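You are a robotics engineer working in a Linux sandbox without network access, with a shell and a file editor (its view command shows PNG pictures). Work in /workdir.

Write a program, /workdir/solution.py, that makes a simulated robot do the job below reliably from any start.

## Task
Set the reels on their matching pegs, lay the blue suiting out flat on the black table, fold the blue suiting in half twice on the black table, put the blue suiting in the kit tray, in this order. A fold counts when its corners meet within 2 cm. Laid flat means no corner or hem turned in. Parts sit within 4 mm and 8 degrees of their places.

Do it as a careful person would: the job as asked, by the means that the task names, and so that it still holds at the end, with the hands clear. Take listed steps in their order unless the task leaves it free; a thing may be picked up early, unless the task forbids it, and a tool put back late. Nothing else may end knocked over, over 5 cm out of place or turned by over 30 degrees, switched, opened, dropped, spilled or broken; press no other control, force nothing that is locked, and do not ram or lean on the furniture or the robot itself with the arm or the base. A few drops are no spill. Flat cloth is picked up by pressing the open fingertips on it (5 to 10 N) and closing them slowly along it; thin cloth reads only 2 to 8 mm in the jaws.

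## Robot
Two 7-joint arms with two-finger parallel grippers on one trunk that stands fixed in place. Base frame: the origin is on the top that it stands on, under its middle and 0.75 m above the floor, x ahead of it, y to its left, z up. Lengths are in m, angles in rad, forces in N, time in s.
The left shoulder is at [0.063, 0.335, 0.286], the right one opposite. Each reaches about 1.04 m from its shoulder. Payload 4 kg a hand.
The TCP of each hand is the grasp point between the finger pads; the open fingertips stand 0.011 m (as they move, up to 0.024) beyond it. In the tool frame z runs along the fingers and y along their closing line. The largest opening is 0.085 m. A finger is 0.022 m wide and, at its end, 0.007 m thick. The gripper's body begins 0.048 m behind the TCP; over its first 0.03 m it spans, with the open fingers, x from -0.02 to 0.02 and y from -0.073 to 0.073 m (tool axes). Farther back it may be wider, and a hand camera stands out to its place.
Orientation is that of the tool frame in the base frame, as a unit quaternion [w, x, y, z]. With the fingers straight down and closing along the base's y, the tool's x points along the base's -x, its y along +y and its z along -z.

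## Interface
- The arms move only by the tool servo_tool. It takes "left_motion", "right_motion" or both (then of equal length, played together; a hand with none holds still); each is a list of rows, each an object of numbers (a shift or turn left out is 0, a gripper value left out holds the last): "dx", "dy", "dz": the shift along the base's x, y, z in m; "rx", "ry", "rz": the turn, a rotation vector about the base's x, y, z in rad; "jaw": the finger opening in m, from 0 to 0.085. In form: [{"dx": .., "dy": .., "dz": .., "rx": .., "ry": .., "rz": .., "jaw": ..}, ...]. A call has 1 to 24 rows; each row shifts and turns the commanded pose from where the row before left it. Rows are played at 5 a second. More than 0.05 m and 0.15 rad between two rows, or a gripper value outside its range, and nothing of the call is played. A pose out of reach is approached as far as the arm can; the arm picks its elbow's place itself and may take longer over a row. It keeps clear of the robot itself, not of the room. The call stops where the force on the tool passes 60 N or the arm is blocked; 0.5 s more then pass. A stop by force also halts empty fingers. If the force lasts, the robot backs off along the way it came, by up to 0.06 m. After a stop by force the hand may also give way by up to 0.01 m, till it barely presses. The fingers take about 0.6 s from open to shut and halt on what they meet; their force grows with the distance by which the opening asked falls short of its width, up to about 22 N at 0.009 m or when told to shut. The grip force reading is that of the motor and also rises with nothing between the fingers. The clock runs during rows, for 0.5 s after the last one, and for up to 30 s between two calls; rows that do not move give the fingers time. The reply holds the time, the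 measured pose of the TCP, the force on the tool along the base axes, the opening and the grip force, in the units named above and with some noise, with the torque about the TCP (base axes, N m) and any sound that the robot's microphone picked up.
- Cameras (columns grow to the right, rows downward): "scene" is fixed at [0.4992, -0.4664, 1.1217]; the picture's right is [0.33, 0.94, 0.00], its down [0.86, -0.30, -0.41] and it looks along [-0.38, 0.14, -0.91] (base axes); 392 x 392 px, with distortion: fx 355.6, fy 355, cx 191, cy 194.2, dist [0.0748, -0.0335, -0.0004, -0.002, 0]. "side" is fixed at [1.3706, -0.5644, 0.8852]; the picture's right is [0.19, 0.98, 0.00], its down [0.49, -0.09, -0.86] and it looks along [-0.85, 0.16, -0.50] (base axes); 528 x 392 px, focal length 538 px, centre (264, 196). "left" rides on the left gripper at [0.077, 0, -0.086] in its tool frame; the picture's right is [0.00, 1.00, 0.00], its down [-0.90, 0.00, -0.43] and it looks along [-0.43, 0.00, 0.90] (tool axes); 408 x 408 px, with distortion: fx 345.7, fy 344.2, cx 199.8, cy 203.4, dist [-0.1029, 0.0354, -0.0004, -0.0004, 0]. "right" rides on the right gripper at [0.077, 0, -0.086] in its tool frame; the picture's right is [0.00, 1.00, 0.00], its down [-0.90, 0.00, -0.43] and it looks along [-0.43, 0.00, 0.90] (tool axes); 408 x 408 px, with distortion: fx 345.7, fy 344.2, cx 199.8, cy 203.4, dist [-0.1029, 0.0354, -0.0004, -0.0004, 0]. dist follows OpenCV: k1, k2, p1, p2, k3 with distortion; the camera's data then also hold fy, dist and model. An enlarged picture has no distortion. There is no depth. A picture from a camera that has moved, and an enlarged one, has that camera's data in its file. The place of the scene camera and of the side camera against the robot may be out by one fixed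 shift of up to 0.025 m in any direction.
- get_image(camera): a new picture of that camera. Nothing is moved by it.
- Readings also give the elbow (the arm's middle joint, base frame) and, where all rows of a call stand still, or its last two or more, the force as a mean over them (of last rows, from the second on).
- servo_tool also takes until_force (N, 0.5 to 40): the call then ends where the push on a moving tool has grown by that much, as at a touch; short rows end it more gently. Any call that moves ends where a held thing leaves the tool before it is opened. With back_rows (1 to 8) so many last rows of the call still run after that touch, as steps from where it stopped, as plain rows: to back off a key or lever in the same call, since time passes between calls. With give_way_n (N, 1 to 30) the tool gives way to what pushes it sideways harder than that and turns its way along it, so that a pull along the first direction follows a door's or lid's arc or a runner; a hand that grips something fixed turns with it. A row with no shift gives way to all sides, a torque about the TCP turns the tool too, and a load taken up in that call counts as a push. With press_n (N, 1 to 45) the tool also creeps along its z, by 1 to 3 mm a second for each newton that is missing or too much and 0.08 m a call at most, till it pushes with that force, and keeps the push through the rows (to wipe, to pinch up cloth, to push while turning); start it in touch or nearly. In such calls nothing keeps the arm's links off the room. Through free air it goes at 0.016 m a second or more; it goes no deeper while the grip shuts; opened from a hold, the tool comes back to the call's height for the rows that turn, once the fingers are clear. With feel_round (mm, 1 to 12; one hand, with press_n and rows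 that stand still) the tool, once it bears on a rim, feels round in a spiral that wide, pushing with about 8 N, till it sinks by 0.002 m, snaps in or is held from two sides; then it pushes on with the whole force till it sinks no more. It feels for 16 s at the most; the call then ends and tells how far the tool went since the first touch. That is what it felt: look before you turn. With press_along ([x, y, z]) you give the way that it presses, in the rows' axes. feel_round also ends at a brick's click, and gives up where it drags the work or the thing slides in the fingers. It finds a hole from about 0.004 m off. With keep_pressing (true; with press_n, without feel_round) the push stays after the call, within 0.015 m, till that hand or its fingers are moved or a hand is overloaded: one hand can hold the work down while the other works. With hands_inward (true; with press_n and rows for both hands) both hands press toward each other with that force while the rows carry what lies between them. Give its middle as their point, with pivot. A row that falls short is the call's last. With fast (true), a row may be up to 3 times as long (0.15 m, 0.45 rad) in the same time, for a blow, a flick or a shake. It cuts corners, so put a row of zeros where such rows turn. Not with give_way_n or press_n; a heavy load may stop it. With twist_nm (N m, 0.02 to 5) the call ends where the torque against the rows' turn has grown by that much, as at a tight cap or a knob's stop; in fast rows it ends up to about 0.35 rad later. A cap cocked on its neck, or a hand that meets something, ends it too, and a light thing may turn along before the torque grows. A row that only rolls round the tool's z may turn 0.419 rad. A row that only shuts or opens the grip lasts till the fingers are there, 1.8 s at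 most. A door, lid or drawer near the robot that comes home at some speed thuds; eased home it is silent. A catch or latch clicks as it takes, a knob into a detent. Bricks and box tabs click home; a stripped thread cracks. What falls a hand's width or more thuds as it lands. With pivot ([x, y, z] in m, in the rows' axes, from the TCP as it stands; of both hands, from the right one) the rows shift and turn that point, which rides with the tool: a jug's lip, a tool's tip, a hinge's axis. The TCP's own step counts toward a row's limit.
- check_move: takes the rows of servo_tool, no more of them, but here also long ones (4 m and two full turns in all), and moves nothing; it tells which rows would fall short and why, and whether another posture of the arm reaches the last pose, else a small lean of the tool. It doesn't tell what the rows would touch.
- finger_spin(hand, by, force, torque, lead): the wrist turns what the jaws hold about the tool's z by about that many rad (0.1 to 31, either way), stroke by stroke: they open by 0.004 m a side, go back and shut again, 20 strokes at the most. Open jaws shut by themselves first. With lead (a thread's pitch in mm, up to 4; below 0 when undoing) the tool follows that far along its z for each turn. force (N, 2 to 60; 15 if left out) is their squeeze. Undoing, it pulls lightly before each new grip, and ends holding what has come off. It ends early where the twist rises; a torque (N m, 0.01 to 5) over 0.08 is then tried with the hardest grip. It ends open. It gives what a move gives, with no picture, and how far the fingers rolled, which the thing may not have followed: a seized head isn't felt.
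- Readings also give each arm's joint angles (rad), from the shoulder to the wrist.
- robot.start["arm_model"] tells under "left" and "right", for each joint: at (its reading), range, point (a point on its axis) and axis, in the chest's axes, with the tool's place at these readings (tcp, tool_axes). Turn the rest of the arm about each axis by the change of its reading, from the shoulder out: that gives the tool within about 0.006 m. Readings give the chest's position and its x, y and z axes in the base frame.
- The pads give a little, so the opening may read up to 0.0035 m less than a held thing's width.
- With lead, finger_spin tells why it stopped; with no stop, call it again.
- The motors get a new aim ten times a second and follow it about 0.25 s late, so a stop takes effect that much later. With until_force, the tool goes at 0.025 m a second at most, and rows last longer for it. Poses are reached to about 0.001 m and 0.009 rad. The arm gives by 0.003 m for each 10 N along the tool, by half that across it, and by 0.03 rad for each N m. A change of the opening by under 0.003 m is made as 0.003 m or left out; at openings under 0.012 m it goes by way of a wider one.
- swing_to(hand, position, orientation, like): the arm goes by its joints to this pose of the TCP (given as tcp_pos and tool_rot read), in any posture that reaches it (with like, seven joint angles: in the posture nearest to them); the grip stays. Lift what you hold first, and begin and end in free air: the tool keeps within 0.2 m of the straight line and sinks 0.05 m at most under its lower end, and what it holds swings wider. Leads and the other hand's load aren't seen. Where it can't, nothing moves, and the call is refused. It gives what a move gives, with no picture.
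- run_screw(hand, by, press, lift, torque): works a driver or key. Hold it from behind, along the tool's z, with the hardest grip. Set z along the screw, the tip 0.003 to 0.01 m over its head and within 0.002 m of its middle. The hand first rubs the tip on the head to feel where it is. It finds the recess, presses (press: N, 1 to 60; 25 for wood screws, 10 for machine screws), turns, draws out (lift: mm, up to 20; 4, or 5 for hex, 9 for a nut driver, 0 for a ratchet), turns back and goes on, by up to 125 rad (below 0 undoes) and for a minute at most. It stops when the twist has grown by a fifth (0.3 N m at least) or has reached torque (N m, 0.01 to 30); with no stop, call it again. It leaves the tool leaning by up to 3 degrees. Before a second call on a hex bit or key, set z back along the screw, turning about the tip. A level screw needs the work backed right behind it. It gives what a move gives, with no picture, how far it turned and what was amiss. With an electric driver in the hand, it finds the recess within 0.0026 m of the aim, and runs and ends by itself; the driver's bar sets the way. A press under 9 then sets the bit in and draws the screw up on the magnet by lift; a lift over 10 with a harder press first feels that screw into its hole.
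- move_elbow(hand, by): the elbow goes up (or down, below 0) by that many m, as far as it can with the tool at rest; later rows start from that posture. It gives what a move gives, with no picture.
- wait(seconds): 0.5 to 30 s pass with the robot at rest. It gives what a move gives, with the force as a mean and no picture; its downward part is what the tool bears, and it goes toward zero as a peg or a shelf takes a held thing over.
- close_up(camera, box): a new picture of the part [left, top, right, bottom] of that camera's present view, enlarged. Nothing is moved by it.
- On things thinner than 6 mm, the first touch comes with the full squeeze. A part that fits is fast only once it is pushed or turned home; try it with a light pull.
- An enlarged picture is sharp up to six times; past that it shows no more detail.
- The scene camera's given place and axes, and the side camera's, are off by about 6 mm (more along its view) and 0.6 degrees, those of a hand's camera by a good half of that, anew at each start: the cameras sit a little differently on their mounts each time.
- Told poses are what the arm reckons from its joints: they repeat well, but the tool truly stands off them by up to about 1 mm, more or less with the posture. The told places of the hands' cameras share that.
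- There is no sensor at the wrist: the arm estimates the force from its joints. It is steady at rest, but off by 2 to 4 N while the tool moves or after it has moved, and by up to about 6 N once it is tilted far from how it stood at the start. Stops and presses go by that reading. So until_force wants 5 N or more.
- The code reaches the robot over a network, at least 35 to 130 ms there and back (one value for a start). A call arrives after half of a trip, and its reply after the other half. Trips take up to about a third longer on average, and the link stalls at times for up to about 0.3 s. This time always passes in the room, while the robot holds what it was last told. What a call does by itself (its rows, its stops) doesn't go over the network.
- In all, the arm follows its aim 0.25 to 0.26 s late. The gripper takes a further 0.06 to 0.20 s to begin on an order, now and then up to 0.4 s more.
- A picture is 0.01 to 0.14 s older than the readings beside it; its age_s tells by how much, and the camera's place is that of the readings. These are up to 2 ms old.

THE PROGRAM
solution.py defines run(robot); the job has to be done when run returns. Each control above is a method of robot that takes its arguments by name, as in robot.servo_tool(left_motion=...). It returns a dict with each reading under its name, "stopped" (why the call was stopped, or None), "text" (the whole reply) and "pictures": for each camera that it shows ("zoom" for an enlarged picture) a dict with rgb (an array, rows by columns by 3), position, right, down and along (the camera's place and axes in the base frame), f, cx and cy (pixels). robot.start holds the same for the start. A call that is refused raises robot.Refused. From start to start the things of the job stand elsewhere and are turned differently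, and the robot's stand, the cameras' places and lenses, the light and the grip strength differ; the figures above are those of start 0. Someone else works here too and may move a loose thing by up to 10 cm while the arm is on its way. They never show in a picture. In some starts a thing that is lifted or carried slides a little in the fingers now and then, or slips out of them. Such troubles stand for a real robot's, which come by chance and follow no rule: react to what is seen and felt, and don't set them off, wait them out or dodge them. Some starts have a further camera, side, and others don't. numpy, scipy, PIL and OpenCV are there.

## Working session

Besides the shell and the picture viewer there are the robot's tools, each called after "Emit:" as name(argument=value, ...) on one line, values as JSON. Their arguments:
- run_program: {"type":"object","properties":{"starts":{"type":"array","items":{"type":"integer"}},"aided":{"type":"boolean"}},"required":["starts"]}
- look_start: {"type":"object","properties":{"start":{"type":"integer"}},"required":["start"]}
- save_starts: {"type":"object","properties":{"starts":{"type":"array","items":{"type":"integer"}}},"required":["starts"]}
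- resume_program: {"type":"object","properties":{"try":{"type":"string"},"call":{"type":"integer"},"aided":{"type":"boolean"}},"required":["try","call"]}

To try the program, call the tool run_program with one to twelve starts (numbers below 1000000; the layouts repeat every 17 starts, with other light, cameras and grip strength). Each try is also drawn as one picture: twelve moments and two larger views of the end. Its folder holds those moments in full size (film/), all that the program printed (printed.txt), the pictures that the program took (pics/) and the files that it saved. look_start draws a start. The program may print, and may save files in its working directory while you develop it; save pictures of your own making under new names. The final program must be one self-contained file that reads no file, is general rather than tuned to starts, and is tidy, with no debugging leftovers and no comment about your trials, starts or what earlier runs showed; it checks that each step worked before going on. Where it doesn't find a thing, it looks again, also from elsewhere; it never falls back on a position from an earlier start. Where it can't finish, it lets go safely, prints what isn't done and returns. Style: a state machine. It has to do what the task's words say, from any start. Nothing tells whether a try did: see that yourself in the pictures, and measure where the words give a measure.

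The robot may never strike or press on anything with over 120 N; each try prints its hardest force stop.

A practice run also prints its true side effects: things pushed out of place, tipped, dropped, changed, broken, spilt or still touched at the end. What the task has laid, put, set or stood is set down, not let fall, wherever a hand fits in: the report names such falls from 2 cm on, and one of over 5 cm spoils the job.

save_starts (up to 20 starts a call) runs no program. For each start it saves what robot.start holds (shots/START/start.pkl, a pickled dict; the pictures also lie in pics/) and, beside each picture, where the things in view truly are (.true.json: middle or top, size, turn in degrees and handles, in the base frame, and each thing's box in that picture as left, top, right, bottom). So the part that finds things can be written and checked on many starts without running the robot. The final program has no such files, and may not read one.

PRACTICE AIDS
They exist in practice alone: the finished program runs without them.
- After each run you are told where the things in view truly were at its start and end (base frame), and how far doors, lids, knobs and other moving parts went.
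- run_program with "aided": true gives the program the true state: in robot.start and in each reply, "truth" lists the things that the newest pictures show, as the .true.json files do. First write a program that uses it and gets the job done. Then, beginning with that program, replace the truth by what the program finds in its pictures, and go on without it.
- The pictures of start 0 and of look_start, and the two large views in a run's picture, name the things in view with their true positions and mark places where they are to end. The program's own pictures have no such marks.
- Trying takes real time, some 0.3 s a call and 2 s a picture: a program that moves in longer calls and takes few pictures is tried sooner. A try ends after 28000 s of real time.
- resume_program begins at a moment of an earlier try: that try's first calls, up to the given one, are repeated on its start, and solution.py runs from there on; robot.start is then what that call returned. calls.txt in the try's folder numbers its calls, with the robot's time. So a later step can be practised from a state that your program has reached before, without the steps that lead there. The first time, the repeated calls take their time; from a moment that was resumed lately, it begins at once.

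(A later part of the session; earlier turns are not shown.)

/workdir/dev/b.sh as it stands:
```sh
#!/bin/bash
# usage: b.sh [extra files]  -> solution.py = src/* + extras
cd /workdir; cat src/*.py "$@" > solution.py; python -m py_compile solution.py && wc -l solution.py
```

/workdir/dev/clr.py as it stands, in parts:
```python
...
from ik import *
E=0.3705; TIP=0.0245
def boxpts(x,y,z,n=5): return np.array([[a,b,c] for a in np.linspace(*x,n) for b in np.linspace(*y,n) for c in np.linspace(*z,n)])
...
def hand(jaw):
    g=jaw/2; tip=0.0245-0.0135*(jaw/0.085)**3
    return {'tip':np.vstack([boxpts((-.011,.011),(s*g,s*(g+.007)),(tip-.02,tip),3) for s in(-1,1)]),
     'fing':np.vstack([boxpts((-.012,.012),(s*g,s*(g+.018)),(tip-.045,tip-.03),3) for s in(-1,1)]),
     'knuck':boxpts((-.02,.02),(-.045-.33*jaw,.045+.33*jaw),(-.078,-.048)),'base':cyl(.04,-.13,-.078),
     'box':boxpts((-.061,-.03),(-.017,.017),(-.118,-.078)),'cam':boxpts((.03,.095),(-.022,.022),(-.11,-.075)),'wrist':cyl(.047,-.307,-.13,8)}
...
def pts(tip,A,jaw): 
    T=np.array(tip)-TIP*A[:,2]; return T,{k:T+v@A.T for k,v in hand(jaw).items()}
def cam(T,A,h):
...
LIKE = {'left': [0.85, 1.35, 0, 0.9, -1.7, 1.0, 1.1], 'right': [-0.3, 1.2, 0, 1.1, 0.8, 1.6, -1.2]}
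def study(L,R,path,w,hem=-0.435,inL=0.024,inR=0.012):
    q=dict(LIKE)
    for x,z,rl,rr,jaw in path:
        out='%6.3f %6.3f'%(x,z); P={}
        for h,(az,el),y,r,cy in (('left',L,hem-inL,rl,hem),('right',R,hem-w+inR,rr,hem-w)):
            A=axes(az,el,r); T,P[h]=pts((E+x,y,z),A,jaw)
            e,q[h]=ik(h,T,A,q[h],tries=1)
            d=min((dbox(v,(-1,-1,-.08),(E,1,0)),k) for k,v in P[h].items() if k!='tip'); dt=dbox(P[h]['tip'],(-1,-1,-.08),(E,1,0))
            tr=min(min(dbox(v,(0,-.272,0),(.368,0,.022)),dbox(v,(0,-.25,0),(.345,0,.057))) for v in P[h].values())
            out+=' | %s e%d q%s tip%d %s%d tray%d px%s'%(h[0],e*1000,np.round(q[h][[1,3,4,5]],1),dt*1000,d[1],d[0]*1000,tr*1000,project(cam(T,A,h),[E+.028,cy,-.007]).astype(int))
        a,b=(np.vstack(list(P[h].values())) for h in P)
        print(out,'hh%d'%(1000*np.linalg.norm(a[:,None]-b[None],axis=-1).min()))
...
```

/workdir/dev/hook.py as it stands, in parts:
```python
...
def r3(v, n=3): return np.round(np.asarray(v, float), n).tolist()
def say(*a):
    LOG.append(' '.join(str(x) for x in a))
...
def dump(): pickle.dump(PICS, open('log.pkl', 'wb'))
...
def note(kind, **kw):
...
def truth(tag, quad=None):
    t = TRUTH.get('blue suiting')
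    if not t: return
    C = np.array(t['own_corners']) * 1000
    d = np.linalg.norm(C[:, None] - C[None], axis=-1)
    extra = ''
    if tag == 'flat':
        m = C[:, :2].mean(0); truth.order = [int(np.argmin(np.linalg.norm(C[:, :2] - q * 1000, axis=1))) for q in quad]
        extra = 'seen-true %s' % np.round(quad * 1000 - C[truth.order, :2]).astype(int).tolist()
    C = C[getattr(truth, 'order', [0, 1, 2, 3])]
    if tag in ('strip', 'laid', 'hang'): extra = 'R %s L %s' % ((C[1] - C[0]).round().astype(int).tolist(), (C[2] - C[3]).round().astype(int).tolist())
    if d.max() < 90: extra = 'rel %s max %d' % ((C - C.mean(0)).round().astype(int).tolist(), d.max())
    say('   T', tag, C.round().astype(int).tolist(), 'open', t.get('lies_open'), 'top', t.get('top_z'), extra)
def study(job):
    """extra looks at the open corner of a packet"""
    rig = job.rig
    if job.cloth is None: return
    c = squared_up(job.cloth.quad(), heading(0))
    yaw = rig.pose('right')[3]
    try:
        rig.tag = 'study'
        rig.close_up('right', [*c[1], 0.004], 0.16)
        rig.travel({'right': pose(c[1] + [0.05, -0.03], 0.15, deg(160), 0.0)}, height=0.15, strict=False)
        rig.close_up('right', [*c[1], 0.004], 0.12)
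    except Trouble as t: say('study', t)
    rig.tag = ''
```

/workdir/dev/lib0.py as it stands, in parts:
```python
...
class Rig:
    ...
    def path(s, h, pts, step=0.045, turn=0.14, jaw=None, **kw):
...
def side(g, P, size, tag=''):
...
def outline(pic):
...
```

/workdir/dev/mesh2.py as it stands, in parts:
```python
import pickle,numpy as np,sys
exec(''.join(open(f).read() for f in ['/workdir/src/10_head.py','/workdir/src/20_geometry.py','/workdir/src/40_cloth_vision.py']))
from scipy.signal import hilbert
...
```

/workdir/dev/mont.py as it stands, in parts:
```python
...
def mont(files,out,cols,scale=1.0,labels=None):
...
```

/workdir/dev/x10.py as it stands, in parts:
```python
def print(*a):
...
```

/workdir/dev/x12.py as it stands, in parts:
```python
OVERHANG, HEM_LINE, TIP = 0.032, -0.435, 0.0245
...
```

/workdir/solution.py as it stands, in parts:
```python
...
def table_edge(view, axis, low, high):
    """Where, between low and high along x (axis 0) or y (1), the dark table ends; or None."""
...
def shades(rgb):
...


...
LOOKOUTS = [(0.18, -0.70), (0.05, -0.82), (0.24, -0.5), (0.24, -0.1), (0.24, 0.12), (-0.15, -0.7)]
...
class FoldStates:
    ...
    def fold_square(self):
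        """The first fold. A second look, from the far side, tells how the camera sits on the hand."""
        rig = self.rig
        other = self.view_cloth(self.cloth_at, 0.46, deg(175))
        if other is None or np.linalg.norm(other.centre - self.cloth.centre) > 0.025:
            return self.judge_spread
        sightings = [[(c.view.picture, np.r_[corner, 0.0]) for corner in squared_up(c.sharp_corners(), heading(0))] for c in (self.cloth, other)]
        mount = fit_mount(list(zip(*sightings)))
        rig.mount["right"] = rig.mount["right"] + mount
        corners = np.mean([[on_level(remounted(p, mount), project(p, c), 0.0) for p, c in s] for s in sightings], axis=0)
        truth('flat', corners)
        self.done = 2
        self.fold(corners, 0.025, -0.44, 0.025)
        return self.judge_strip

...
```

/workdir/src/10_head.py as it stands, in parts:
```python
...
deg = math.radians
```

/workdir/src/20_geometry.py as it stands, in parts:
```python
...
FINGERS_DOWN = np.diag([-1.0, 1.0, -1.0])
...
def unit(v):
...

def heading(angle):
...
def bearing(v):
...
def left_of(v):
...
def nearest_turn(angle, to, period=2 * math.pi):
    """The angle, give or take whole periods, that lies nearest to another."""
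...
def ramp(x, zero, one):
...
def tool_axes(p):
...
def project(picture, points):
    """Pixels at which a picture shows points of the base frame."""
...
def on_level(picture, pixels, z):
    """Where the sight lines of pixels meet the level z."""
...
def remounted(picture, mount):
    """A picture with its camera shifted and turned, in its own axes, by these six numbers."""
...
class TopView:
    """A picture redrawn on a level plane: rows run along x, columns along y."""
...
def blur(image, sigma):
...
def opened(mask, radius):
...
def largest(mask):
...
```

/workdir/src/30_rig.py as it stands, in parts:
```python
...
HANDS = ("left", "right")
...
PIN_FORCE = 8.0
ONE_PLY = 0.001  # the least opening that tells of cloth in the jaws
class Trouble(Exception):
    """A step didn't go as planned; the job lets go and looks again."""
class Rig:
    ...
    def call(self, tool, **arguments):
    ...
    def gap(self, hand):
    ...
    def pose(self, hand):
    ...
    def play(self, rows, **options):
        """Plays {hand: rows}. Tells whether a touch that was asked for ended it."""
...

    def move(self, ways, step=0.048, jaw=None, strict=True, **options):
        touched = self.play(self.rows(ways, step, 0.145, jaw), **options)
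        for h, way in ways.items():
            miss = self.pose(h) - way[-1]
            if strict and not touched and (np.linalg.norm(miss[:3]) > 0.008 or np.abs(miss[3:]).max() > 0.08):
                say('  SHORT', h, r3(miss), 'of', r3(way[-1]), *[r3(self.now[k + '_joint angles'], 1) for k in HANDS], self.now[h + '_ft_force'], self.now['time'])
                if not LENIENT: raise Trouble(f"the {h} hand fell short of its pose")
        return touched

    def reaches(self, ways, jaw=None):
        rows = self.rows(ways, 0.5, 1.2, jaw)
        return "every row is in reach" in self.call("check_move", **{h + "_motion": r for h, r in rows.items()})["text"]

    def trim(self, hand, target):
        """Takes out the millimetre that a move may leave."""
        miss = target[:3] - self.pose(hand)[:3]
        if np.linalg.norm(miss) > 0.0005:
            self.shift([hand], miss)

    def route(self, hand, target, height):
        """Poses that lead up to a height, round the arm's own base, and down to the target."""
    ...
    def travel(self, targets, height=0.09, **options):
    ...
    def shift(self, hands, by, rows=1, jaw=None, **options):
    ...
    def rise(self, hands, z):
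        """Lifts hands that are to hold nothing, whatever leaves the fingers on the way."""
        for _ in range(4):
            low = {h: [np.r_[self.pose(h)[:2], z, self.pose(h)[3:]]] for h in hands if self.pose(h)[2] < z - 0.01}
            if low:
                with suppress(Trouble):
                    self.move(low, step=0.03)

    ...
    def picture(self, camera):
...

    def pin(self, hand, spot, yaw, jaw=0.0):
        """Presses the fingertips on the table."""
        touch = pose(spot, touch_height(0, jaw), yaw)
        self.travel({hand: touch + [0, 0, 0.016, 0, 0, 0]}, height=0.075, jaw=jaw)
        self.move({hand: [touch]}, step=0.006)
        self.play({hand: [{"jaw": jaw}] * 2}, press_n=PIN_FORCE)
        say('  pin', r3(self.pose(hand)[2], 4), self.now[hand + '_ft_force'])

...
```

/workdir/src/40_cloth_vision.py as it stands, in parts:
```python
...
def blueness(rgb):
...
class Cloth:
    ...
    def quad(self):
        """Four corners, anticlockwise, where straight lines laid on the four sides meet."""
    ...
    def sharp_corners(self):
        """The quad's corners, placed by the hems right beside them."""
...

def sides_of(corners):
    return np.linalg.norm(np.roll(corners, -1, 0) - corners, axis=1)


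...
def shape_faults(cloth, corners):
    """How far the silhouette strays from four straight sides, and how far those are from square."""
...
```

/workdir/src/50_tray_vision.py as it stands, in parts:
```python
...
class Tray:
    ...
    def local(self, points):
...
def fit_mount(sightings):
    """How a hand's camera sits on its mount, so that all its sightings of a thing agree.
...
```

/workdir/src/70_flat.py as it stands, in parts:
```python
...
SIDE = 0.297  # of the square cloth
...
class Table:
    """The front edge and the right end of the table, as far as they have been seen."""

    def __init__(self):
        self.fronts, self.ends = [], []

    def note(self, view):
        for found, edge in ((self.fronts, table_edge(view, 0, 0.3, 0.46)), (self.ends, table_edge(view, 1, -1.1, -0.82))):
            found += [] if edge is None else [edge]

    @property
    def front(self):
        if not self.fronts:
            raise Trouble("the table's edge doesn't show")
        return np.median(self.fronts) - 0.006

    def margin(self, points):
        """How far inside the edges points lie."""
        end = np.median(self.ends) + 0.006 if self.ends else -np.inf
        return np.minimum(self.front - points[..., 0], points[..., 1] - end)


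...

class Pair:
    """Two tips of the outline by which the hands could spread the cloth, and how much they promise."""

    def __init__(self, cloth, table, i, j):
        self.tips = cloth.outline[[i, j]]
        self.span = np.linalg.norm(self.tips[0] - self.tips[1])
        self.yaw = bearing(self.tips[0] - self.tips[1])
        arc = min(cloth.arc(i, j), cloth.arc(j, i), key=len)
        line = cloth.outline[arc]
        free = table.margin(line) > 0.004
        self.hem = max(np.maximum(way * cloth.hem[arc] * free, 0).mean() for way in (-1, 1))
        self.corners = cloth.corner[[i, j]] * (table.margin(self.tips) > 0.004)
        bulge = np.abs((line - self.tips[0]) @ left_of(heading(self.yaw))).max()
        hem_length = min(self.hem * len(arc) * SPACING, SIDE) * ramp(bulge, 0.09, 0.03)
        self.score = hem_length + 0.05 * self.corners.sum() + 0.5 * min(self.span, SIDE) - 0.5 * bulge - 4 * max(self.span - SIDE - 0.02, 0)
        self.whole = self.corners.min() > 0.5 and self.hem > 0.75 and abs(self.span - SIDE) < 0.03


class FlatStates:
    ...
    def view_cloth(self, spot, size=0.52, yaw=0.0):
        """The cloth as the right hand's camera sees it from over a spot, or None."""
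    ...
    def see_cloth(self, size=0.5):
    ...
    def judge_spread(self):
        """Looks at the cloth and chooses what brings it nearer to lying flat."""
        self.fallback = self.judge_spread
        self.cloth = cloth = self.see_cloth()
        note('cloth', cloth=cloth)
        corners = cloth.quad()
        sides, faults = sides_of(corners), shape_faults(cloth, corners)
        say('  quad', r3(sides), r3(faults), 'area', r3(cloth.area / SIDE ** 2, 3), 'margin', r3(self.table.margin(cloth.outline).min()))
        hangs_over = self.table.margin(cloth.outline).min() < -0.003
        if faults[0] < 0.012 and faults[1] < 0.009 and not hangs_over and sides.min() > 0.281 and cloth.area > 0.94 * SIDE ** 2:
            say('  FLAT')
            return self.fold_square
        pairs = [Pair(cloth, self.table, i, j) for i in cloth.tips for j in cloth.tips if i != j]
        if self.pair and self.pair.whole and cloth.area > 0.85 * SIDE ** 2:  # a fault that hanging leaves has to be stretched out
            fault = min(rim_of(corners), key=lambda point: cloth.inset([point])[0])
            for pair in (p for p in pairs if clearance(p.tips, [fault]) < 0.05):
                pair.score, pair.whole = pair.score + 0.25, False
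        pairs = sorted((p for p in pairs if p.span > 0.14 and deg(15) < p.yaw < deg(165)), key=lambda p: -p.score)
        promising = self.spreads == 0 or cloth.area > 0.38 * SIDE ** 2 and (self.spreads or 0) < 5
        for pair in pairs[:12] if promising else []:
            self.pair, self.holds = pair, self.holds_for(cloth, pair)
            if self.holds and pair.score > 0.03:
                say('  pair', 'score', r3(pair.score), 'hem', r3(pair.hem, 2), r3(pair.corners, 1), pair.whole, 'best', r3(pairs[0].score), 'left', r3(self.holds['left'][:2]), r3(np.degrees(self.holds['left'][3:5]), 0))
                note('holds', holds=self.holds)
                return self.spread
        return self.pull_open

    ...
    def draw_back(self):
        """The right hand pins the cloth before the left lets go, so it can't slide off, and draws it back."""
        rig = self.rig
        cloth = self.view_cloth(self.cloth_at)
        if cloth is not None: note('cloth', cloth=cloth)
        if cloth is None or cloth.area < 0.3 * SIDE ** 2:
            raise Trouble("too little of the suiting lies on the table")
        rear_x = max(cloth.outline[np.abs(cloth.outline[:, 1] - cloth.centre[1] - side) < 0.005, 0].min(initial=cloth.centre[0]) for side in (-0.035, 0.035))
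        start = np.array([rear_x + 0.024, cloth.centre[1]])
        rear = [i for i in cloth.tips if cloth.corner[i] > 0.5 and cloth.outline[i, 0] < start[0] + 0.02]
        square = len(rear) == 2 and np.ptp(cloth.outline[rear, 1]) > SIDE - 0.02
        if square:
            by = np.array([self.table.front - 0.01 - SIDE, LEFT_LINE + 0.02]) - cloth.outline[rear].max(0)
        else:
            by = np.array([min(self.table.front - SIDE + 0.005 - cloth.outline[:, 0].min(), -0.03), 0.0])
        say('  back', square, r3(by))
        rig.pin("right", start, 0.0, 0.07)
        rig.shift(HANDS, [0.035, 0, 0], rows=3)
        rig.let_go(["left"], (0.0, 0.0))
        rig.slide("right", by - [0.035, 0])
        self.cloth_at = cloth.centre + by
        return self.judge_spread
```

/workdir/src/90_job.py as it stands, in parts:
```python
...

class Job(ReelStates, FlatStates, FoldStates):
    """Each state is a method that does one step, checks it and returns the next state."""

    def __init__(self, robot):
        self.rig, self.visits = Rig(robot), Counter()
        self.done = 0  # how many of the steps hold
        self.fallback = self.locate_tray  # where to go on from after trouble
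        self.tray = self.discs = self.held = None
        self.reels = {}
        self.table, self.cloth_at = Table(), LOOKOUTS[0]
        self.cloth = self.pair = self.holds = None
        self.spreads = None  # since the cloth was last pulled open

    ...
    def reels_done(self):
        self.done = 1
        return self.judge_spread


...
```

```bash
cd /workdir; cp src/80_fold.py dev/old_fold.py; cat > src/80_fold.py <<'E'


# ---------------------------------------------------------------- folding

FOLDED = 0.146  # what a side measures when it is folded in half
OVERHANG = 0.028  # a hem is drawn this far over the table's edge, so that the jaws get it by its faces
HEM_LINE = -0.42  # the y of the cloth's left side at that time
HEM_GRIP = 0.016  # from the table's edge to the fingertips that hold such a hem
INWARD = {"left": -1, "right": 1}  # along y, from each hand's corner
FROM_CORNER = {"left": 0.024, "right": 0.012}
SLANT = {"left": (deg(64), deg(19)), "right": (deg(27), deg(18))}  # the wrist's bearing and rise from such a hem
HEM_POSTURE = {"left": [0.85, 1.1, 0.0, 1.0, -1.5, 0.8, 1.1], "right": [-0.3, 0.9, 0.0, 1.4, 0.6, 1.5, -1.2]}
HEM_LOOK = (-0.008, 0.042, 42)  # a station from which a hand's camera sees the corner at the edge


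def squared_up(corners):
    """A quad's corners, anticlockwise from the rear one on the right."""
    return np.roll(corners, -np.argmin(corners.sum(1)), axis=0)


def hem_pose(hand, tip, raised, jaw=0.0, turn=0.0):
    """The pose with one jaw over the other and the lower one's end at tip. It is raised about the hem."""
    swing, rise = SLANT[hand]
    axes = Rotation.from_euler("yz", [-raised, turn]).as_matrix() @ tool_axes(pose((0, 0), 0, swing + math.pi / 2, 0, math.pi / 2 - rise))
    yaw, tilt, roll = Rotation.from_matrix(axes @ FINGERS_DOWN).as_euler("ZYX")
    return np.r_[tip + axes @ [0, jaw / 2, -finger_reach(jaw)], nearest_turn(yaw, deg(120)), tilt, roll]


def hem_ways(places, stations, jaw=0.0, turn=0.0):
    """{hand: poses} for stations (how far out from the hand's place, height, degrees raised)."""
    return {h: [hem_pose(h, np.r_[xy + out * heading(turn), z], deg(raised), jaw, turn) for out, z, raised in stations] for h, xy in places.items()}


class FoldStates:
    """A fold: both hands take the front hem, let the cloth hang, draw it back onto the table till only
    the other hem stands over the edge, look where that lies, and bring their own hem down on it."""

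    def gauge_camera(self):
        """A second look, from the far side, tells how the right camera sits on its hand."""
        rig = self.rig
        other = self.view_cloth(self.cloth_at, 0.46, deg(175))
        if other is None or np.linalg.norm(other.centre - self.cloth.centre) > 0.025:
            return self.judge_spread
        sightings = [[(c.view.picture, np.r_[corner, 0.0]) for corner in squared_up(c.sharp_corners())] for c in (self.cloth, other)]
        mount = fit_mount(list(zip(*sightings)))
        rig.mount["right"] = rig.mount["right"] + mount
        self.corners = np.mean([[on_level(remounted(p, mount), project(p, c), 0.0) for p, c in s] for s in sightings], axis=0)
        self.table.fronts.clear()
        for cloth in (self.cloth, other):
            self.table.note(TopView(remounted(cloth.view.picture, mount), cloth.centre, 0.52))
        truth('flat', self.corners); say('  edge', r3(self.table.fronts, 4), rig.now['time'])
        return self.push_out

    def push_out(self):
        """Both hands pin the front corners and draw them out over the table's edge."""
        rig, front = self.rig, dict(zip(HANDS, self.corners[[2, 1]]))
        width, along = np.linalg.norm(front["left"] - front["right"]), unit(front["left"] - front["right"])
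        self.hem = {"left": np.array([self.table.edge + OVERHANG, HEM_LINE]), "right": np.array([self.table.edge + OVERHANG, HEM_LINE - width])}
        spots = {h: front[h] + 0.02 * INWARD[h] * along + 0.045 * left_of(along) for h in HANDS}
        goals = {h: self.hem[h] + [-0.045, 0.02 * INWARD[h]] for h in HANDS}
        leans = {"left": deg(31), "right": deg(-10)}
        rig.pin({h: pose(spots[h], 0, bearing(along), leans[h]) for h in HANDS}, force=6.0)
        rig.slide({h: goals[h] - spots[h] for h in HANDS}, deg(90) - bearing(along), force=6.0)
        rig.rise(HANDS, 0.13)
        truth('pushed')
        return self.take_hem

    def see_hem(self, places, guesses):
        """Where the corners at the table's edge lie, as each hand sees its own."""
        self.rig.move(hem_ways(places, [HEM_LOOK]), step=0.02)
        self.rig.tag = 'hem'
        corners = {h: hem_corner(self.rig.picture(h), guesses[h], self.table.edge, -INWARD[h]) for h in places}
        self.rig.tag = ''
        say('  hem', {h: None if c is None else r3(c * 1000, 0) for h, c in corners.items()})
        return corners if all(c is not None for c in corners.values()) else None

    def clamp_hem(self, insets):
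        """Takes the overhanging hem with {hand: how far in from its corner}. Tells the corners' offsets from the hands."""
        rig = self.rig
        places = {h: np.array([self.table.edge, self.hem[h][1] + INWARD[h] * FROM_CORNER[h]]) for h in insets}
        for h, way in hem_ways(places, [(0.02, 0.12, 35)]).items():
            rig.swing(h, way[0], HEM_POSTURE[h])
        corners = self.see_hem(places, self.hem)
        if corners is None or max(abs(c[0] - self.table.edge - OVERHANG) for c in corners.values()) > 0.008:
            raise Trouble("the hem doesn't stand over the edge as it should")
        self.places = places = {h: np.array([self.table.edge, corners[h][1] + INWARD[h] * insets[h]]) for h in insets}
        rig.move(hem_ways(places, [(0.05, 0.03, 20), (0.048, -0.032, 0), (0.012, -0.032, 0)], 0.052), step=0.025, jaw=0.052)
        truth('open')
        for out, z, jaw in ((0.012, -0.012, 0.04), (HEM_GRIP, -0.002, 0.022), (HEM_GRIP, -0.001, 0.0)):
            rig.move(hem_ways(places, [(out, z, 0)], jaw), jaw=jaw)
        rig.play({h: [{"jaw": 0.0}] for h in insets})
        truth('gripped'); say('  gaps', [rig.gap(h) for h in insets], [rig.now[h + '_ft_force'] for h in insets], rig.now['time'])
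        if min(map(rig.gap, insets)) < ONE_PLY:
            raise Trouble("the jaws missed the hem")
        return corners

    def take_hem(self):
        self.hem = self.clamp_hem(FROM_CORNER)
        return self.double_over

    def double_over(self):
        rig, places = self.rig, self.places
        rig.move(hem_ways(places, [(0.014, 0.04, 15), (-0.03, 0.15, 28), (-0.02, 0.29, 28), (0.05, 0.29, 28)]), step=0.035)
        truth('hang')
        rig.move(hem_ways(places, [(0.05, 0.18, 28), (-0.04, 0.17, 28)]), step=0.025)
        rig.move(hem_ways(places, [(-0.162, 0.14, 28), (-0.11, 0.135, 28)]), step=0.018)
        truth('back')
        below = self.see_hem(places, self.hem)
        truth('look')
        if below is None:
            raise Trouble("the lower hem doesn't show")
        shifts = {h: below[h] - self.hem[h] for h in HANDS}
        aside = np.mean([s[1] for s in shifts.values()])
        moved = {h: places[h] + [shifts[h][0], aside] for h in HANDS}
        rig.move(hem_ways(places, [(-0.085, 0.115, 28)]), step=0.025)
        low = 0.008 + 0.008 * ramp(min(s[0] for s in shifts.values()), -0.002, -0.008)  # over the table the lower finger needs room
        rig.move(hem_ways(moved, [(-0.085, 0.115, 28), (-0.03, 0.062, 28), (0.004, 0.028, 20), (HEM_GRIP - 0.002, low, 10)]), step=0.014)
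        truth('laid'); say('  shifts', {h: r3(s * 1000, 0) for h, s in shifts.items()}, rig.now['time'])
        rig.move(hem_ways(moved, [(HEM_GRIP - 0.002, low + 0.003, 10)], 0.016), jaw=0.016)
        rig.move(hem_ways(moved, [(0.05, low + 0.006, 10), (0.05, 0.06, 20)], 0.016), step=0.015)
        truth('left')
        self.cloth_at = np.mean(list(moved.values()), axis=0) - [0.045, 0]
        return self.judge_strip if np.ptp([p[1] for p in places.values()]) > 0.2 else self.judge_packet

    def judge_strip(self):
        self.fallback = self.judge_strip
        self.cloth = cloth = self.see_cloth(0.42)
        note('cloth', cloth=cloth)
        self.corners = corners = squared_up(cloth.sharp_corners())
        truth('strip', corners)
        sides, faults = sides_of(corners), shape_faults(cloth, cloth.quad())
        say('  strip', r3(sides), r3(faults), r3(cloth.area / SIDE ** 2))
        widths, lengths = np.sort(sides).reshape(2, 2)
        if np.abs(widths - FOLDED).max() > 0.011 or lengths.min() < 0.28 or max(faults[:2]) > 0.012:
            return self.unfold
        along = corners[1] + corners[2] - corners[0] - corners[3]
        placed = sides[0] > sides[1] and abs(bearing(along)) < deg(12) and np.linalg.norm(corners.mean(0) - self.strip_place()) < 0.03
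        return self.push_out if placed else self.turn_strip

    def strip_place(self):
        return np.array([self.table.edge - 0.165, HEM_LINE - 0.115])

    def turn_strip(self):
        """Turns the strip's end to the table's edge, with its open side on the right."""
        rig, corners = self.rig, self.corners
        along = nearest_turn(bearing(max(corners - np.roll(corners, 1, 0), key=np.linalg.norm)), deg(45), math.pi)
        self.cloth_at = self.strip_place()
        rig.pin({"right": pose(corners.mean(0), 0, along + math.pi / 2)}, 0.085)
        by = self.cloth_at - corners.mean(0)
        rig.slide({"right": 0.7 * by})
        rig.slide({"right": 0.3 * by}, -along)
        rig.rise(["right"], 0.08)
        return self.judge_strip

    def is_packet(self, cloth):
        corners = squared_up(cloth.quad())
        sides, faults = sides_of(corners), shape_faults(cloth, corners)
        truth('packet', corners)
        say('  packet', r3(sides), r3(faults), r3(cloth.area / SIDE ** 2), 't', self.rig.now['time'])
        return np.abs(sides - FOLDED).max() < 0.014 and max(faults[:2]) < 0.013

    def judge_packet(self):
        self.fallback = self.judge_packet
        self.cloth = cloth = self.see_cloth(0.3)
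        note('cloth', cloth=cloth)
        if self.table.margin(cloth.outline).min() < -0.006:
            return self.draw_in
        if not self.is_packet(cloth):
            return self.unfold
        self.done = 3
        study(self)
        return self.survey_tray

    def unfold(self):
        """A fold whose corners don't meet is opened again."""
        self.done, self.fallback = 1, self.judge_spread
        return self.pull_open
E
cat > src/85_stow.py <<'E'


# ---------------------------------------------------------------- into the tray

LEFT_PARK = pose((0.36, 0.3), 0.24, deg(120))
RIGHT_PARK = pose((0.3, -0.6), 0.25, deg(90))
PACKET_HOLD = 0.058  # from the packet's open corner, along its hems


class StowStates:
    """The right hand takes the packet by its four hems and lays it in the tray."""

    def take_packet(self):
        rig, corners = self.rig, squared_up(self.cloth.quad())
        self.fallback = self.judge_packet
        rig.travel({"left": LEFT_PARK}, height=0.2, strict=False)
        along = unit(corners[2] - corners[1])
        spot = corners[1:3].mean(0) + 0.04 * left_of(along)
        self.hem = {"right": np.array([self.table.edge + OVERHANG, spot[1] - FOLDED / 2])}
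        rig.pin({"right": pose(spot, 0, nearest_turn(bearing(along) + math.pi / 2, math.pi, math.pi))}, 0.085)
        rig.slide({"right": [self.table.edge + OVERHANG - 0.04 - spot[0], 0.0]}, deg(90) - bearing(along))
        rig.rise(["right"], 0.13)
        truth('pushed')
        self.clamp_hem({"right": PACKET_HOLD})
        return self.lay_packet

    def lay_packet(self):
        rig, tray, place = self.rig, self.tray, self.places["right"]
        turn = nearest_turn(bearing(tray.out), 0.0, math.pi / 2)
        bed = {"right": tray.bed + (PACKET_HOLD - FOLDED / 2) * left_of(heading(turn))}
        rig.move(hem_ways(self.places, [(0.01, 0.04, 15), (-0.025, 0.1, 35), (-0.07, 0.15, 45), (-0.08, 0.22, 45)]), step=0.025)
        truth('hang')
        self.cloth_at = tray.bed
        rig.move(hem_ways({"right": np.array([place[0], -0.3])}, [(-0.08, 0.22, 45)]), step=0.035)
        rig.move(hem_ways(bed, [(-0.05, 0.22, 45), (-0.082, 0.17, 45)], turn=turn), step=0.03)
        truth('carried')
        rig.move(hem_ways(bed, [(-0.082, 0.148, 45), (-0.05, 0.128, 45), (0.0, 0.088, 42), (0.045, 0.042, 35), (0.062, 0.02, 30)], turn=turn), step=0.014)
        truth('laid'); say('  force', rig.now['right_ft_force'])
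        rig.move(hem_ways(bed, [(0.062, 0.021, 30)], 0.018, turn), jaw=0.018)
        rig.move(hem_ways(bed, [(0.084, 0.036, 30), (0.095, 0.09, 30)], 0.018, turn), step=0.012)
        truth('left')
        return self.judge_tray

    def judge_tray(self):
        self.cloth = cloth = self.view_cloth(self.tray.bed, 0.34, deg(130))
        truth('tray')
        if cloth is not None:
            note('cloth', cloth=cloth)
            self.is_packet(cloth)
            say('  in tray', r3(self.tray.local(cloth.quad())))
        study(self)
        self.done = 4
        return None
E
python - <<'E'
import re
def sub(f,a,b,n=1):
    s=open(f).read(); assert a in s,(f,a); open(f,'w').write(s.replace(a,b) if n==0 else s.replace(a,b,n))
f='/workdir/src/30_rig.py'
s=open(f).read()
i=s.index('    def pin(self, hand, spot')
s=s[:i]+'''    def pin(self, targets, jaw=0.0, force=PIN_FORCE):
        """Presses the fingertips on the table at {hand: pose}."""
        touch = {h: np.r_[p[:2], touch_height(p[4], jaw), p[3:]] for h, p in targets.items()}
        self.travel({h: p + [0, 0, 0.016, 0, 0, 0] for h, p in touch.items()}, height=0.075, jaw=jaw)
        self.move({h: [p] for h, p in touch.items()}, step=0.006)
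        self.play({h: [{"jaw": jaw}] * 2 for h in touch}, press_n=force, press_along=[0, 0, -1])

    def slide(self, shifts, turn=0.0, force=PIN_FORCE):
        """Draws pinned cloth over the table by {hand: shift}, and turns it."""
        n = max(2, *(math.ceil(np.linalg.norm(by) / 0.012) for by in shifts.values()), math.ceil(abs(turn) / 0.08))
        rows = {h: [{"dx": float(by[0] / n), "dy": float(by[1] / n), "rz": float(turn / n)}] * n for h, by in shifts.items()}
        self.play(rows, press_n=force, press_along=[0, 0, -1])


def finger_reach(jaw):
    """How far the fingertips stand beyond the TCP. They draw back as they open."""
    return 0.0245 - 0.0135 * (jaw / 0.085) ** 3


def touch_height(tilt, jaw=0.0):
    """The TCP's height when the fingertips touch the table."""
    return finger_reach(jaw) * math.cos(tilt) + 0.011 * abs(math.sin(tilt))
'''
i=s.index('    def move(self, ways'); j=s.index('    def reaches(')
s=s[:i]+'''    def move(self, ways, step=0.048, jaw=None, strict=True, **options):
        """Takes the hands through {hand: poses}. A hand that was under load ends a little off, so it gets a second go."""
        for _ in range(2):
            touched = self.play(self.rows(ways, step, 0.145, jaw), **options)
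            misses = {h: self.pose(h) - way[-1] for h, way in ways.items()}
            ways = {h: ways[h][-1:] for h, miss in misses.items() if np.linalg.norm(miss[:3]) > 0.008 or np.abs(miss[3:]).max() > 0.08}
            if touched or not strict or not ways:
                return touched
            say('  SHORT', {h: r3(misses[h]) for h in ways}, 'of', [r3(w[0]) for w in ways.values()], *[r3(self.now[k + '_joint angles'], 1) for k in HANDS], [self.now[h + '_ft_force'] for h in ways], self.now['time'])
        raise Trouble(f"the {' and '.join(ways)} hand fell short of its pose")

    def swing(self, hand, target, like):
        """Takes a hand to a pose by its joints, in the posture nearest to some angles."""
        x, y, z, w = map(float, Rotation.from_matrix(tool_axes(target)).as_quat())
        stopped = self.call("swing_to", hand=hand, position=target[:3].tolist(), orientation=[w, x, y, z], like=like)["stopped"]
        self.yaw[hand] = target[3]
        if stopped:
            raise Trouble(stopped)

'''+s[j:]
s=s.replace('self.move(low, step=0.03)','self.move(low, step=0.03, strict=False)')
open(f,'w').write(s)
f='/workdir/src/70_flat.py'
sub(f,'''    @property
    def front(self):
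        if not self.fronts:
            raise Trouble("the table's edge doesn't show")
        return np.median(self.fronts) - 0.006
''','''    @property
    def edge(self):
        if not self.fronts:
            raise Trouble("the table's edge doesn't show")
        return np.median(self.fronts)

    @property
    def front(self):
        """As far as the table is sure to reach."""
        return self.edge - 0.006
''')
sub(f,"            return self.fold_square","            self.done = 2\n            return self.gauge_camera")
sub(f,'''rig.pin("right", start, 0.0, 0.07)''','''rig.pin({"right": pose(start, 0, 0.0)}, 0.07)''')
sub(f,'''        rig.slide("right", by - [0.035, 0])
        self.cloth_at = cloth.centre + by
        return self.judge_spread
''','''        rig.slide({"right": by - [0.035, 0]})
        rig.rise(["right"], 0.08)
        self.cloth_at = cloth.centre + by
        return self.judge_spread

    def draw_in(self):
        """Draws cloth that stands over the table's edge back onto the table."""
        rig, cloth = self.rig, self.cloth
        by = np.array([self.table.edge - 0.016 - cloth.outline[:, 0].max(), 0.0])
        rig.pin({"right": pose(rear_spot(cloth), 0, nearest_turn(0.0, rig.pose("right")[3], math.pi))}, 0.07)
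        rig.slide({"right": by})
        rig.rise(["right"], 0.08)
        self.cloth_at = cloth.centre + by
        return self.fallback
''')
sub(f,'''        rear_x = max(cloth.outline[np.abs(cloth.outline[:, 1] - cloth.centre[1] - side) < 0.005, 0].min(initial=cloth.centre[0]) for side in (-0.035, 0.035))
        start = np.array([rear_x + 0.024, cloth.centre[1]])
''','''        start = rear_spot(cloth)
''')
sub(f,'''class Pair:''','''def rear_spot(cloth):
    """Where two open fingers stand just inside the middle of the cloth's rear side."""
    rears = [cloth.outline[np.abs(cloth.outline[:, 1] - cloth.centre[1] - side) < 0.005, 0].min(initial=cloth.centre[0]) for side in (-0.035, 0.035)]
    return np.array([max(rears) + 0.024, cloth.centre[1]])


class Pair:''')
f='/workdir/src/40_cloth_vision.py'
sub(f,'''def sides_of(corners):''','''def hem_corner(picture, guess, edge, side):
    """The corner of a hem that stands over the table's edge, on that side (+1 is left) of the cloth; or None."""
    view = TopView(picture, [edge + 0.035, guess[1]], 0.094, -0.003)
    blue = ndimage.grey_closing(blueness(blur(view.rgb, 0.7)), 5)
    if view.seen.mean() < 0.3:
        return None
    ground, peak = np.percentile(blue[view.seen], [20, 95])
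    mask = largest(opened((blue > (ground + peak) / 2) & view.seen, 2))
    if peak - ground < 0.12 or mask.sum() < 250:
        return None
    out, aside = view.x[mask], view.y[mask] * side
    tip = np.argmax(out + aside)
    beside, behind = (np.abs(line - line[tip] + 0.012) < 0.006 for line in (aside, out))
    if not (beside.any() and behind.any()):
        return None
    corner = np.array([out[beside].max(), side * aside[behind].max()])
    return corner if abs(corner[1] - guess[1]) < 0.035 else None


def sides_of(corners):''')
f='/workdir/src/90_job.py'
sub(f,"class Job(ReelStates, FlatStates, FoldStates):","class Job(ReelStates, FlatStates, FoldStates, StowStates):")
sub(f,'''        self.done = 1
        return self.judge_spread''','''        self.done = max(self.done, 1)
        return self.take_packet if self.done == 3 else self.judge_spread''')
sub(f,"        self.cloth = self.pair = self.holds = None\n","        self.cloth = self.pair = self.holds = self.corners = self.hem = self.places = None\n")
sub('/workdir/dev/hook.py',"c = squared_up(job.cloth.quad(), heading(0))","c = squared_up(job.cloth.quad())")
sub('/workdir/dev/hook.py',"if tag in ('strip', 'laid', 'hang'):","if tag in ('strip', 'laid', 'hang', 'left'):")
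E
grep -n "def see_cloth" -A 16 src/70_flat.py
```

```text
88:    def see_cloth(self, size=0.5):
89-        rig = self.rig
90-        if np.linalg.norm((rig.pose("left") - LEFT_WAIT)[:3]) > 0.01:
91-            rig.travel({"left": LEFT_WAIT}, height=0.15, jaw=PINCH, strict=False)
92-        for spot in [self.cloth_at] + LOOKOUTS:
93-            for _ in range(3):
94-                cloth = self.view_cloth(spot, size, 0.0 if spot[1] < -0.4 else deg(100))
95-                size = 0.56
96-                if cloth is None:
97-                    break
98-                self.cloth_at = spot = cloth.centre
99-                if not cloth.cut_off:
100-                    return cloth
101-        raise Trouble("the suiting doesn't show")
102-
103-    def base_clearance(self, spot, yaw):
104-        """How far from the right arm's base a hand passes that leans from a spot toward yaw."""
```

```bash
cd /workdir; cat > dev/x13.py <<'E'
def run(robot):
    global TIME_LIMIT, LOOKOUTS
    TIME_LIMIT = 380; LOOKOUTS = LOOKOUTS[:2]
    job = Job(robot); job.fallback = job.judge_spread
    Job.recover = Job.survey_tray = Job.unfold = lambda self: None
    try: job.run()
    finally:
        say(dict(job.visits), job.rig.now['time'], job.rig.now['text'][:100])
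        dump()
E
dev/b.sh dev/hook.py dev/x13.py; python - <<E
import pickle,numpy as np
exec(open('/workdir/solution.py').read())
P=pickle.load(open('runs/045_start305/log.pkl','rb'))
print(hem_corner(P[8]['pic'],[0.398,-0.435],0.3705,1),hem_corner(P[9]['pic'],[0.398,-0.725],0.3705,-1))
print(np.round(hem_ways({'left':np.array([.37,-.44]),'right':np.array([.37,-.7])},[(0.02,.12,35),(0.012,-.032,0)],0.052)['left'],3))
print(table_edge(TopView(P[1]['pic'],[0.2,-0.6],0.56),0,.3,.46))
E
```

```text
1474 solution.py
None [ 0.3925 -0.726 ]
[[ 0.376 -0.429  0.149  2.605  0.542  0.941]
 [ 0.387 -0.429 -0.     2.688  0.     1.239]]
0.376
```

```bash
cd /workdir; sed -i 's/if view.seen.mean() < 0.3:/if view.seen.mean() < 0.2:/' src/40_cloth_vision.py; dev/b.sh dev/hook.py dev/x13.py
```

```text
1474 solution.py
```

Emit:
resume_program(try="037_start305", call=36, aided=true)

```text
start 305: the program ran to its end; ended at 118 s after 17 calls; force stops 0; side effects: none; picture: runs/046_start305/film.png
truly, at the start (base frame, m): kit tray middle [0.234, -0.107, 0.02], turned 1.0 degrees; cream thread reel middle [0.286, -0.176, 0.031], turned 1.0 degrees; teal thread reel middle [0.18, -0.17, 0.031], turned 1.0 degrees; orange thread reel middle [0.192, -0.088, 0.031], turned 1.0 degrees; purple thread reel middle [0.29, -0.094, 0.031], turned 1.0 degrees; blue suiting middle [0.037, -0.708, 0.012], its own corners [[-0.043, -0.736, 0.0], [-0.028, -0.631, 0.0], [0.005, -0.647, 0.034], [0.156, -0.796, 0.0]], 35% lying open; black table top [-0.057, -0.129, 0.0], turned 90.0 degrees; kit tray top [0.235, -0.137, 0.005], turned 1.0 degrees
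truly, at the end (base frame, m): kit tray middle [0.234, -0.107, 0.02], turned 1.0 degrees; cream thread reel middle [0.286, -0.176, 0.031], turned 1.0 degrees; teal thread reel middle [0.18, -0.17, 0.031], turned 1.0 degrees; orange thread reel middle [0.192, -0.088, 0.031], turned 1.0 degrees; purple thread reel middle [0.29, -0.094, 0.031], turned 1.0 degrees; blue suiting middle [0.258, -0.566, 0.0], its own corners [[0.397, -0.711, -0.019], [0.116, -0.712, 0.0], [0.111, -0.42, 0.001], [0.398, -0.423, -0.017]], 98% lying open; black table top [-0.057, -0.129, 0.0], turned 90.0 degrees; kit tray top [0.235, -0.137, 0.005], turned 1.0 degrees
take_hem: the hem doesn't stand over the edge as it should
not done: fold it twice; put it in the tray
```

```bash
cd /workdir; cat runs/046*/log.txt; python - <<E
import pickle,numpy as np,sys
exec(open('/workdir/solution.py').read())
sys.path.insert(0,'dev'); from mont import mont
P=pickle.load(open('runs/046_start305/log.pkl','rb'))
ims=[]
g=lambda a:np.ascontiguousarray((255*(np.clip(a,0,255)/255)**0.6).astype(np.uint8)[...,::-1])
for e in P:
    if e['cam']=='right' and not e['tag'] and e['pic'].get('dist') is None:
        v=TopView(e['pic'],[0.37,-0.6],0.4); ims.append(g(v.rgb)); cv2.line(ims[-1],(0,200),(30,200),(0,0,255))
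        print(np.round(shades(v.rgb)[185:216:2,300:].mean((1,2)),2), e['pic']['position'])
    if e['tag']: ims.append(g(e['pic']['rgb']))
mont(ims,'view/a.png',4,1.0,['']*len(ims))
E
```

```text
  untwist right [-1.49, 0.48, -0.97, 1.12, 0.59, 1.96, -2.45] [-0.84, 0.34, 0.19, 1.15, 0.2, 1.82, -2.08]
look 1 open 0.99 top 0.008 [[354, -730, 0], [65, -754, 0], [36, -462, 1], [329, -443, 0]]
  quad [0.29, 0.287, 0.292, 0.29] [0.004, 0.004, 0.0] area 0.958 margin 0.02
  FLAT
   T flat [[65, -754, 0], [354, -730, 0], [329, -443, 0], [36, -462, 1]] open 0.99 top 0.008 seen-true [[4, 0], [-1, 2], [2, 0], [3, -4]]
  edge [0.3796, 0.3792] 97.7
   T pushed [[116, -712, 0], [398, -711, -19], [398, -423, -17], [111, -420, 1]] open 0.98 top 0.007 
  hem {'left': [396.0, -418.0], 'right': [403.0, -713.0]}
{'judge_spread': 1, 'gauge_camera': 1, 'push_out': 1, 'take_hem': 1, '<lambda>': 1} 118.2 taken
[4.11 4.09 4.08 4.08 4.05 4.03 4.01 4.01 4.03 3.99 3.89 3.91 3.89 3.92
 3.77 3.7 ] [ 0.1818 -0.7004  0.5185]
[4.53 4.53 4.52 4.52 4.51 4.5  4.49 4.48 4.48 4.47 4.47 4.48 4.48 4.36
 4.97 4.93] [ 0.1931 -0.5984  0.5182]
```

View /workdir/view/a.png

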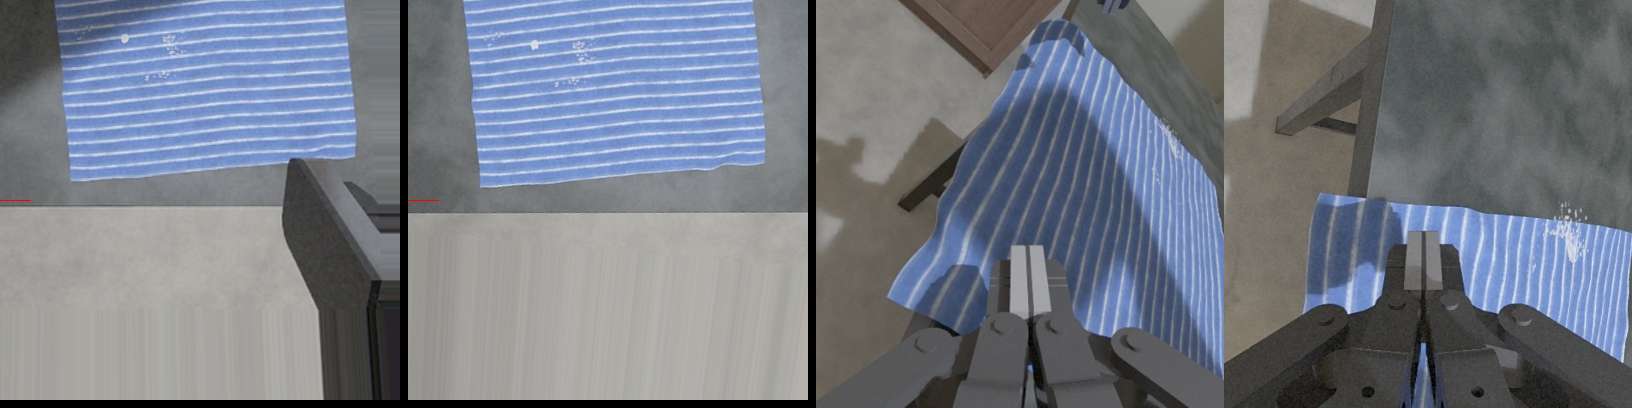

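```bash
cd /workdir; cat > dev/x14.py <<'E'
def run(robot):
    job = Job(robot); rig = job.rig
    for y in (-0.5, -0.8):
        rig.travel({'right': pose((0.405, y), 0.014, 0.0)}, height=0.1, jaw=0.0)
        rig.move({'right': [pose((0.365, y), 0.014, 0.0)]}, step=0.002, until_force=6)
        rig.call('wait', seconds=0.5)
        print(r3(rig.pose('right'), 4), rig.now['right_ft_force'])
        rig.shift(['right'], [0.02, 0, 0])
E
dev/b.sh dev/hook.py dev/x14.py
```

```text
1473 solution.py
```

Emit:
run_program(starts=[6], aided=true)

```text
start 6: the program ran to its end; ended at 16 s after 8 calls; force stops 0; side effects: none; picture: runs/047_start6/film.png
truly, at the start (base frame, m): kit tray middle [0.183, -0.093, 0.02], turned 179.0 degrees; cream thread reel middle [0.134, -0.022, 0.031], turned 179.0 degrees; teal thread reel middle [0.239, -0.032, 0.031], turned 179.0 degrees; orange thread reel middle [0.224, -0.114, 0.031], turned 179.0 degrees; purple thread reel middle [0.126, -0.104, 0.031], turned 179.0 degrees; blue suiting middle [0.062, -0.809, 0.013], its own corners [[-0.023, -0.846, 0.0], [0.011, -0.722, 0.0], [0.031, -0.721, 0.002], [0.159, -0.913, 0.0]], 33% lying open; black table top [-0.057, -0.228, 0.0], turned 90.0 degrees; kit tray top [0.183, -0.063, 0.005], turned 179.0 degrees
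truly, at the end (base frame, m): kit tray middle [0.183, -0.093, 0.02], turned 179.0 degrees; cream thread reel middle [0.134, -0.022, 0.031], turned 179.0 degrees; teal thread reel middle [0.239, -0.032, 0.031], turned 179.0 degrees; orange thread reel middle [0.224, -0.114, 0.031], turned 179.0 degrees; purple thread reel middle [0.126, -0.104, 0.031], turned 179.0 degrees; blue suiting middle [0.062, -0.809, 0.013], its own corners [[-0.023, -0.846, 0.0], [0.011, -0.722, 0.0], [0.031, -0.721, 0.002], [0.159, -0.913, 0.0]], 33% lying open; black table top [-0.057, -0.228, 0.0], turned 90.0 degrees; kit tray top [0.183, -0.063, 0.005], turned 179.0 degrees
[0.3907, -0.5004, 0.0142, 0.0, -0.008, -0.002] [1.4, -0.6, 0.9]
[0.3909, -0.8003, 0.0139, 0.0, 0.0, 0.002] [1.4, -0.2, 0.1]
```

```bash
cd /workdir
python - <<'E'
s=open('/workdir/dev/clr.py').read()
s=s.replace('E=0.3705','E=0.3798').replace("T=np.array(tip)-TIP*A[:,2]","T=np.array(tip)+A@[0.011,jaw/2,-(0.0245-0.0135*(jaw/0.085)**3)]").replace('inL=0.024,inR=0.012','inL=0.02,inR=0.02').replace('[E+.028,cy,-.007]','[E+.004,cy,0]').replace('-.045-.33*jaw,.045+.33*jaw','-.048-.3*jaw,.048+.3*jaw')
open('/workdir/dev/clr.py','w').write(s)
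E
python - <<E
import sys; sys.path.insert(0,'dev')
from clr import *
path=[(.03,-.03,0,0,.052),(.004,-.03,0,0,.052),(.004,-.012,0,0,.034),(.006,0,0,0,0),(.008,.03,12,12,0),(.035,.29,28,28,0),(-.192,.14,28,28,0),(-.04,.042,42,42,0),(-.014,.012,20,20,0.0),(-.024,.012,20,20,0.0),(-.024,.012,28,28,0.0),(-.024,.012,28,28,0.016),(-.024,.012,35,35,0.016)]
study((64,19),(27,18),path,0.146,hem=-0.42)
study((64,19),(27,18),path[:2]+path[5:6],0.295,hem=-0.42)
E
```

```text
 0.030 -0.030 | l e0 q[ 1.7  0.3 -1.4  1.1] tip29 box27 tray61 px[200 376] | r e0 q[1.5 0.9 0.6 1.9] tip24 fing49 tray213 px[228 245] hh22
 0.004 -0.030 | l e0 q[ 1.6  0.5 -1.5  1.1] tip4 box10 tray40 px[189 358] | r e0 q[1.4 1.1 0.6 1.8] tip4 fing28 tray201 px[214 250] hh22
 0.004 -0.012 | l e0 q[ 1.6  0.6 -1.5  1.1] tip4 fing15 tray41 px[167 340] | r e0 q[1.4 1.1 0.6 1.8] tip4 fing28 tray201 px[192 239] hh25
 0.006  0.000 | l e0 q[ 1.6  0.6 -1.5  1.1] tip6 box18 tray40 px[184 332] | r e0 q[1.4 1.  0.6 1.8] tip6 fing32 tray202 px[208 233] hh28
 0.008  0.030 | l e0 q[ 1.4  0.8 -1.5  1. ] tip25 fing34 tray53 px[124 321] | r e0 q[1.2 1.2 0.6 1.6] tip26 fing48 tray204 px[152 223] hh28
 0.035  0.290 | l e0 q[ 1.   0.8 -1.1  1. ] tip287 knuck292 tray266 px[-16 322] | r e0 q[0.7 1.2 0.6 1.9] tip287 fing304 tray367 px[ 30 191] hh28
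-0.192  0.140 | l e0 q[ 0.9  1.5 -2.   0.6] tip134 knuck134 tray122 px[-474   51] | r e0 q[0.5 2.2 0.7 1.2] tip135 fing147 tray242 px[-590  130] hh28
-0.040  0.042 | l e0 q[ 1.1  1.3 -1.9  0.6] tip37 knuck45 tray45 px[ 46 289] | r e0 q[0.8 1.9 0.7 1. ] tip38 fing56 tray198 px[ 72 212] hh28
-0.014  0.012 | l e0 q[ 1.3  1.  -1.6  0.9] tip6 fing10 tray31 px[131 306] | r e0 q[1.1 1.5 0.6 1.4] tip6 fing22 tray192 px[153 227] hh28
-0.024  0.012 | l e0 q[ 1.3  1.  -1.6  0.9] tip6 fing10 tray31 px[114 292] | r e0 q[1.1 1.5 0.6 1.4] tip6 fing16 tray188 px[134 226] hh28
-0.024  0.012 | l e0 q[ 1.3  1.1 -1.7  0.8] tip6 fing12 tray31 px[110 294] | r e0 q[1.  1.6 0.6 1.2] tip7 fing20 tray188 px[131 225] hh28
-0.024  0.012 | l e0 q[ 1.3  1.1 -1.7  0.8] tip6 fing12 tray37 px[ 87 294] | r e0 q[1.  1.6 0.6 1.2] tip7 fing20 tray189 px[109 225] hh26
-0.024  0.012 | l e0 q[ 1.2  1.2 -1.8  0.7] tip7 fing14 tray36 px[ 86 296] | r e0 q[0.9 1.8 0.6 1.1] tip7 fing23 tray189 px[109 224] hh26
 0.030 -0.030 | l e0 q[ 1.7  0.3 -1.4  1.1] tip29 box27 tray61 px[200 376] | r e0 q[1.6 0.7 0.8 1.9] tip24 fing49 tray346 px[228 245] hh148
 0.004 -0.030 | l e0 q[ 1.6  0.5 -1.5  1.1] tip4 box10 tray40 px[189 358] | r e0 q[1.5 0.8 0.8 1.8] tip4 fing28 tray337 px[214 250] hh148
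 0.035  0.290 | l e0 q[ 1.   0.8 -1.1  1. ] tip287 knuck292 tray266 px[-16 322] | r e0 q[0.8 1.  0.7 1.8] tip287 fing304 tray467 px[ 30 191] hh159
```

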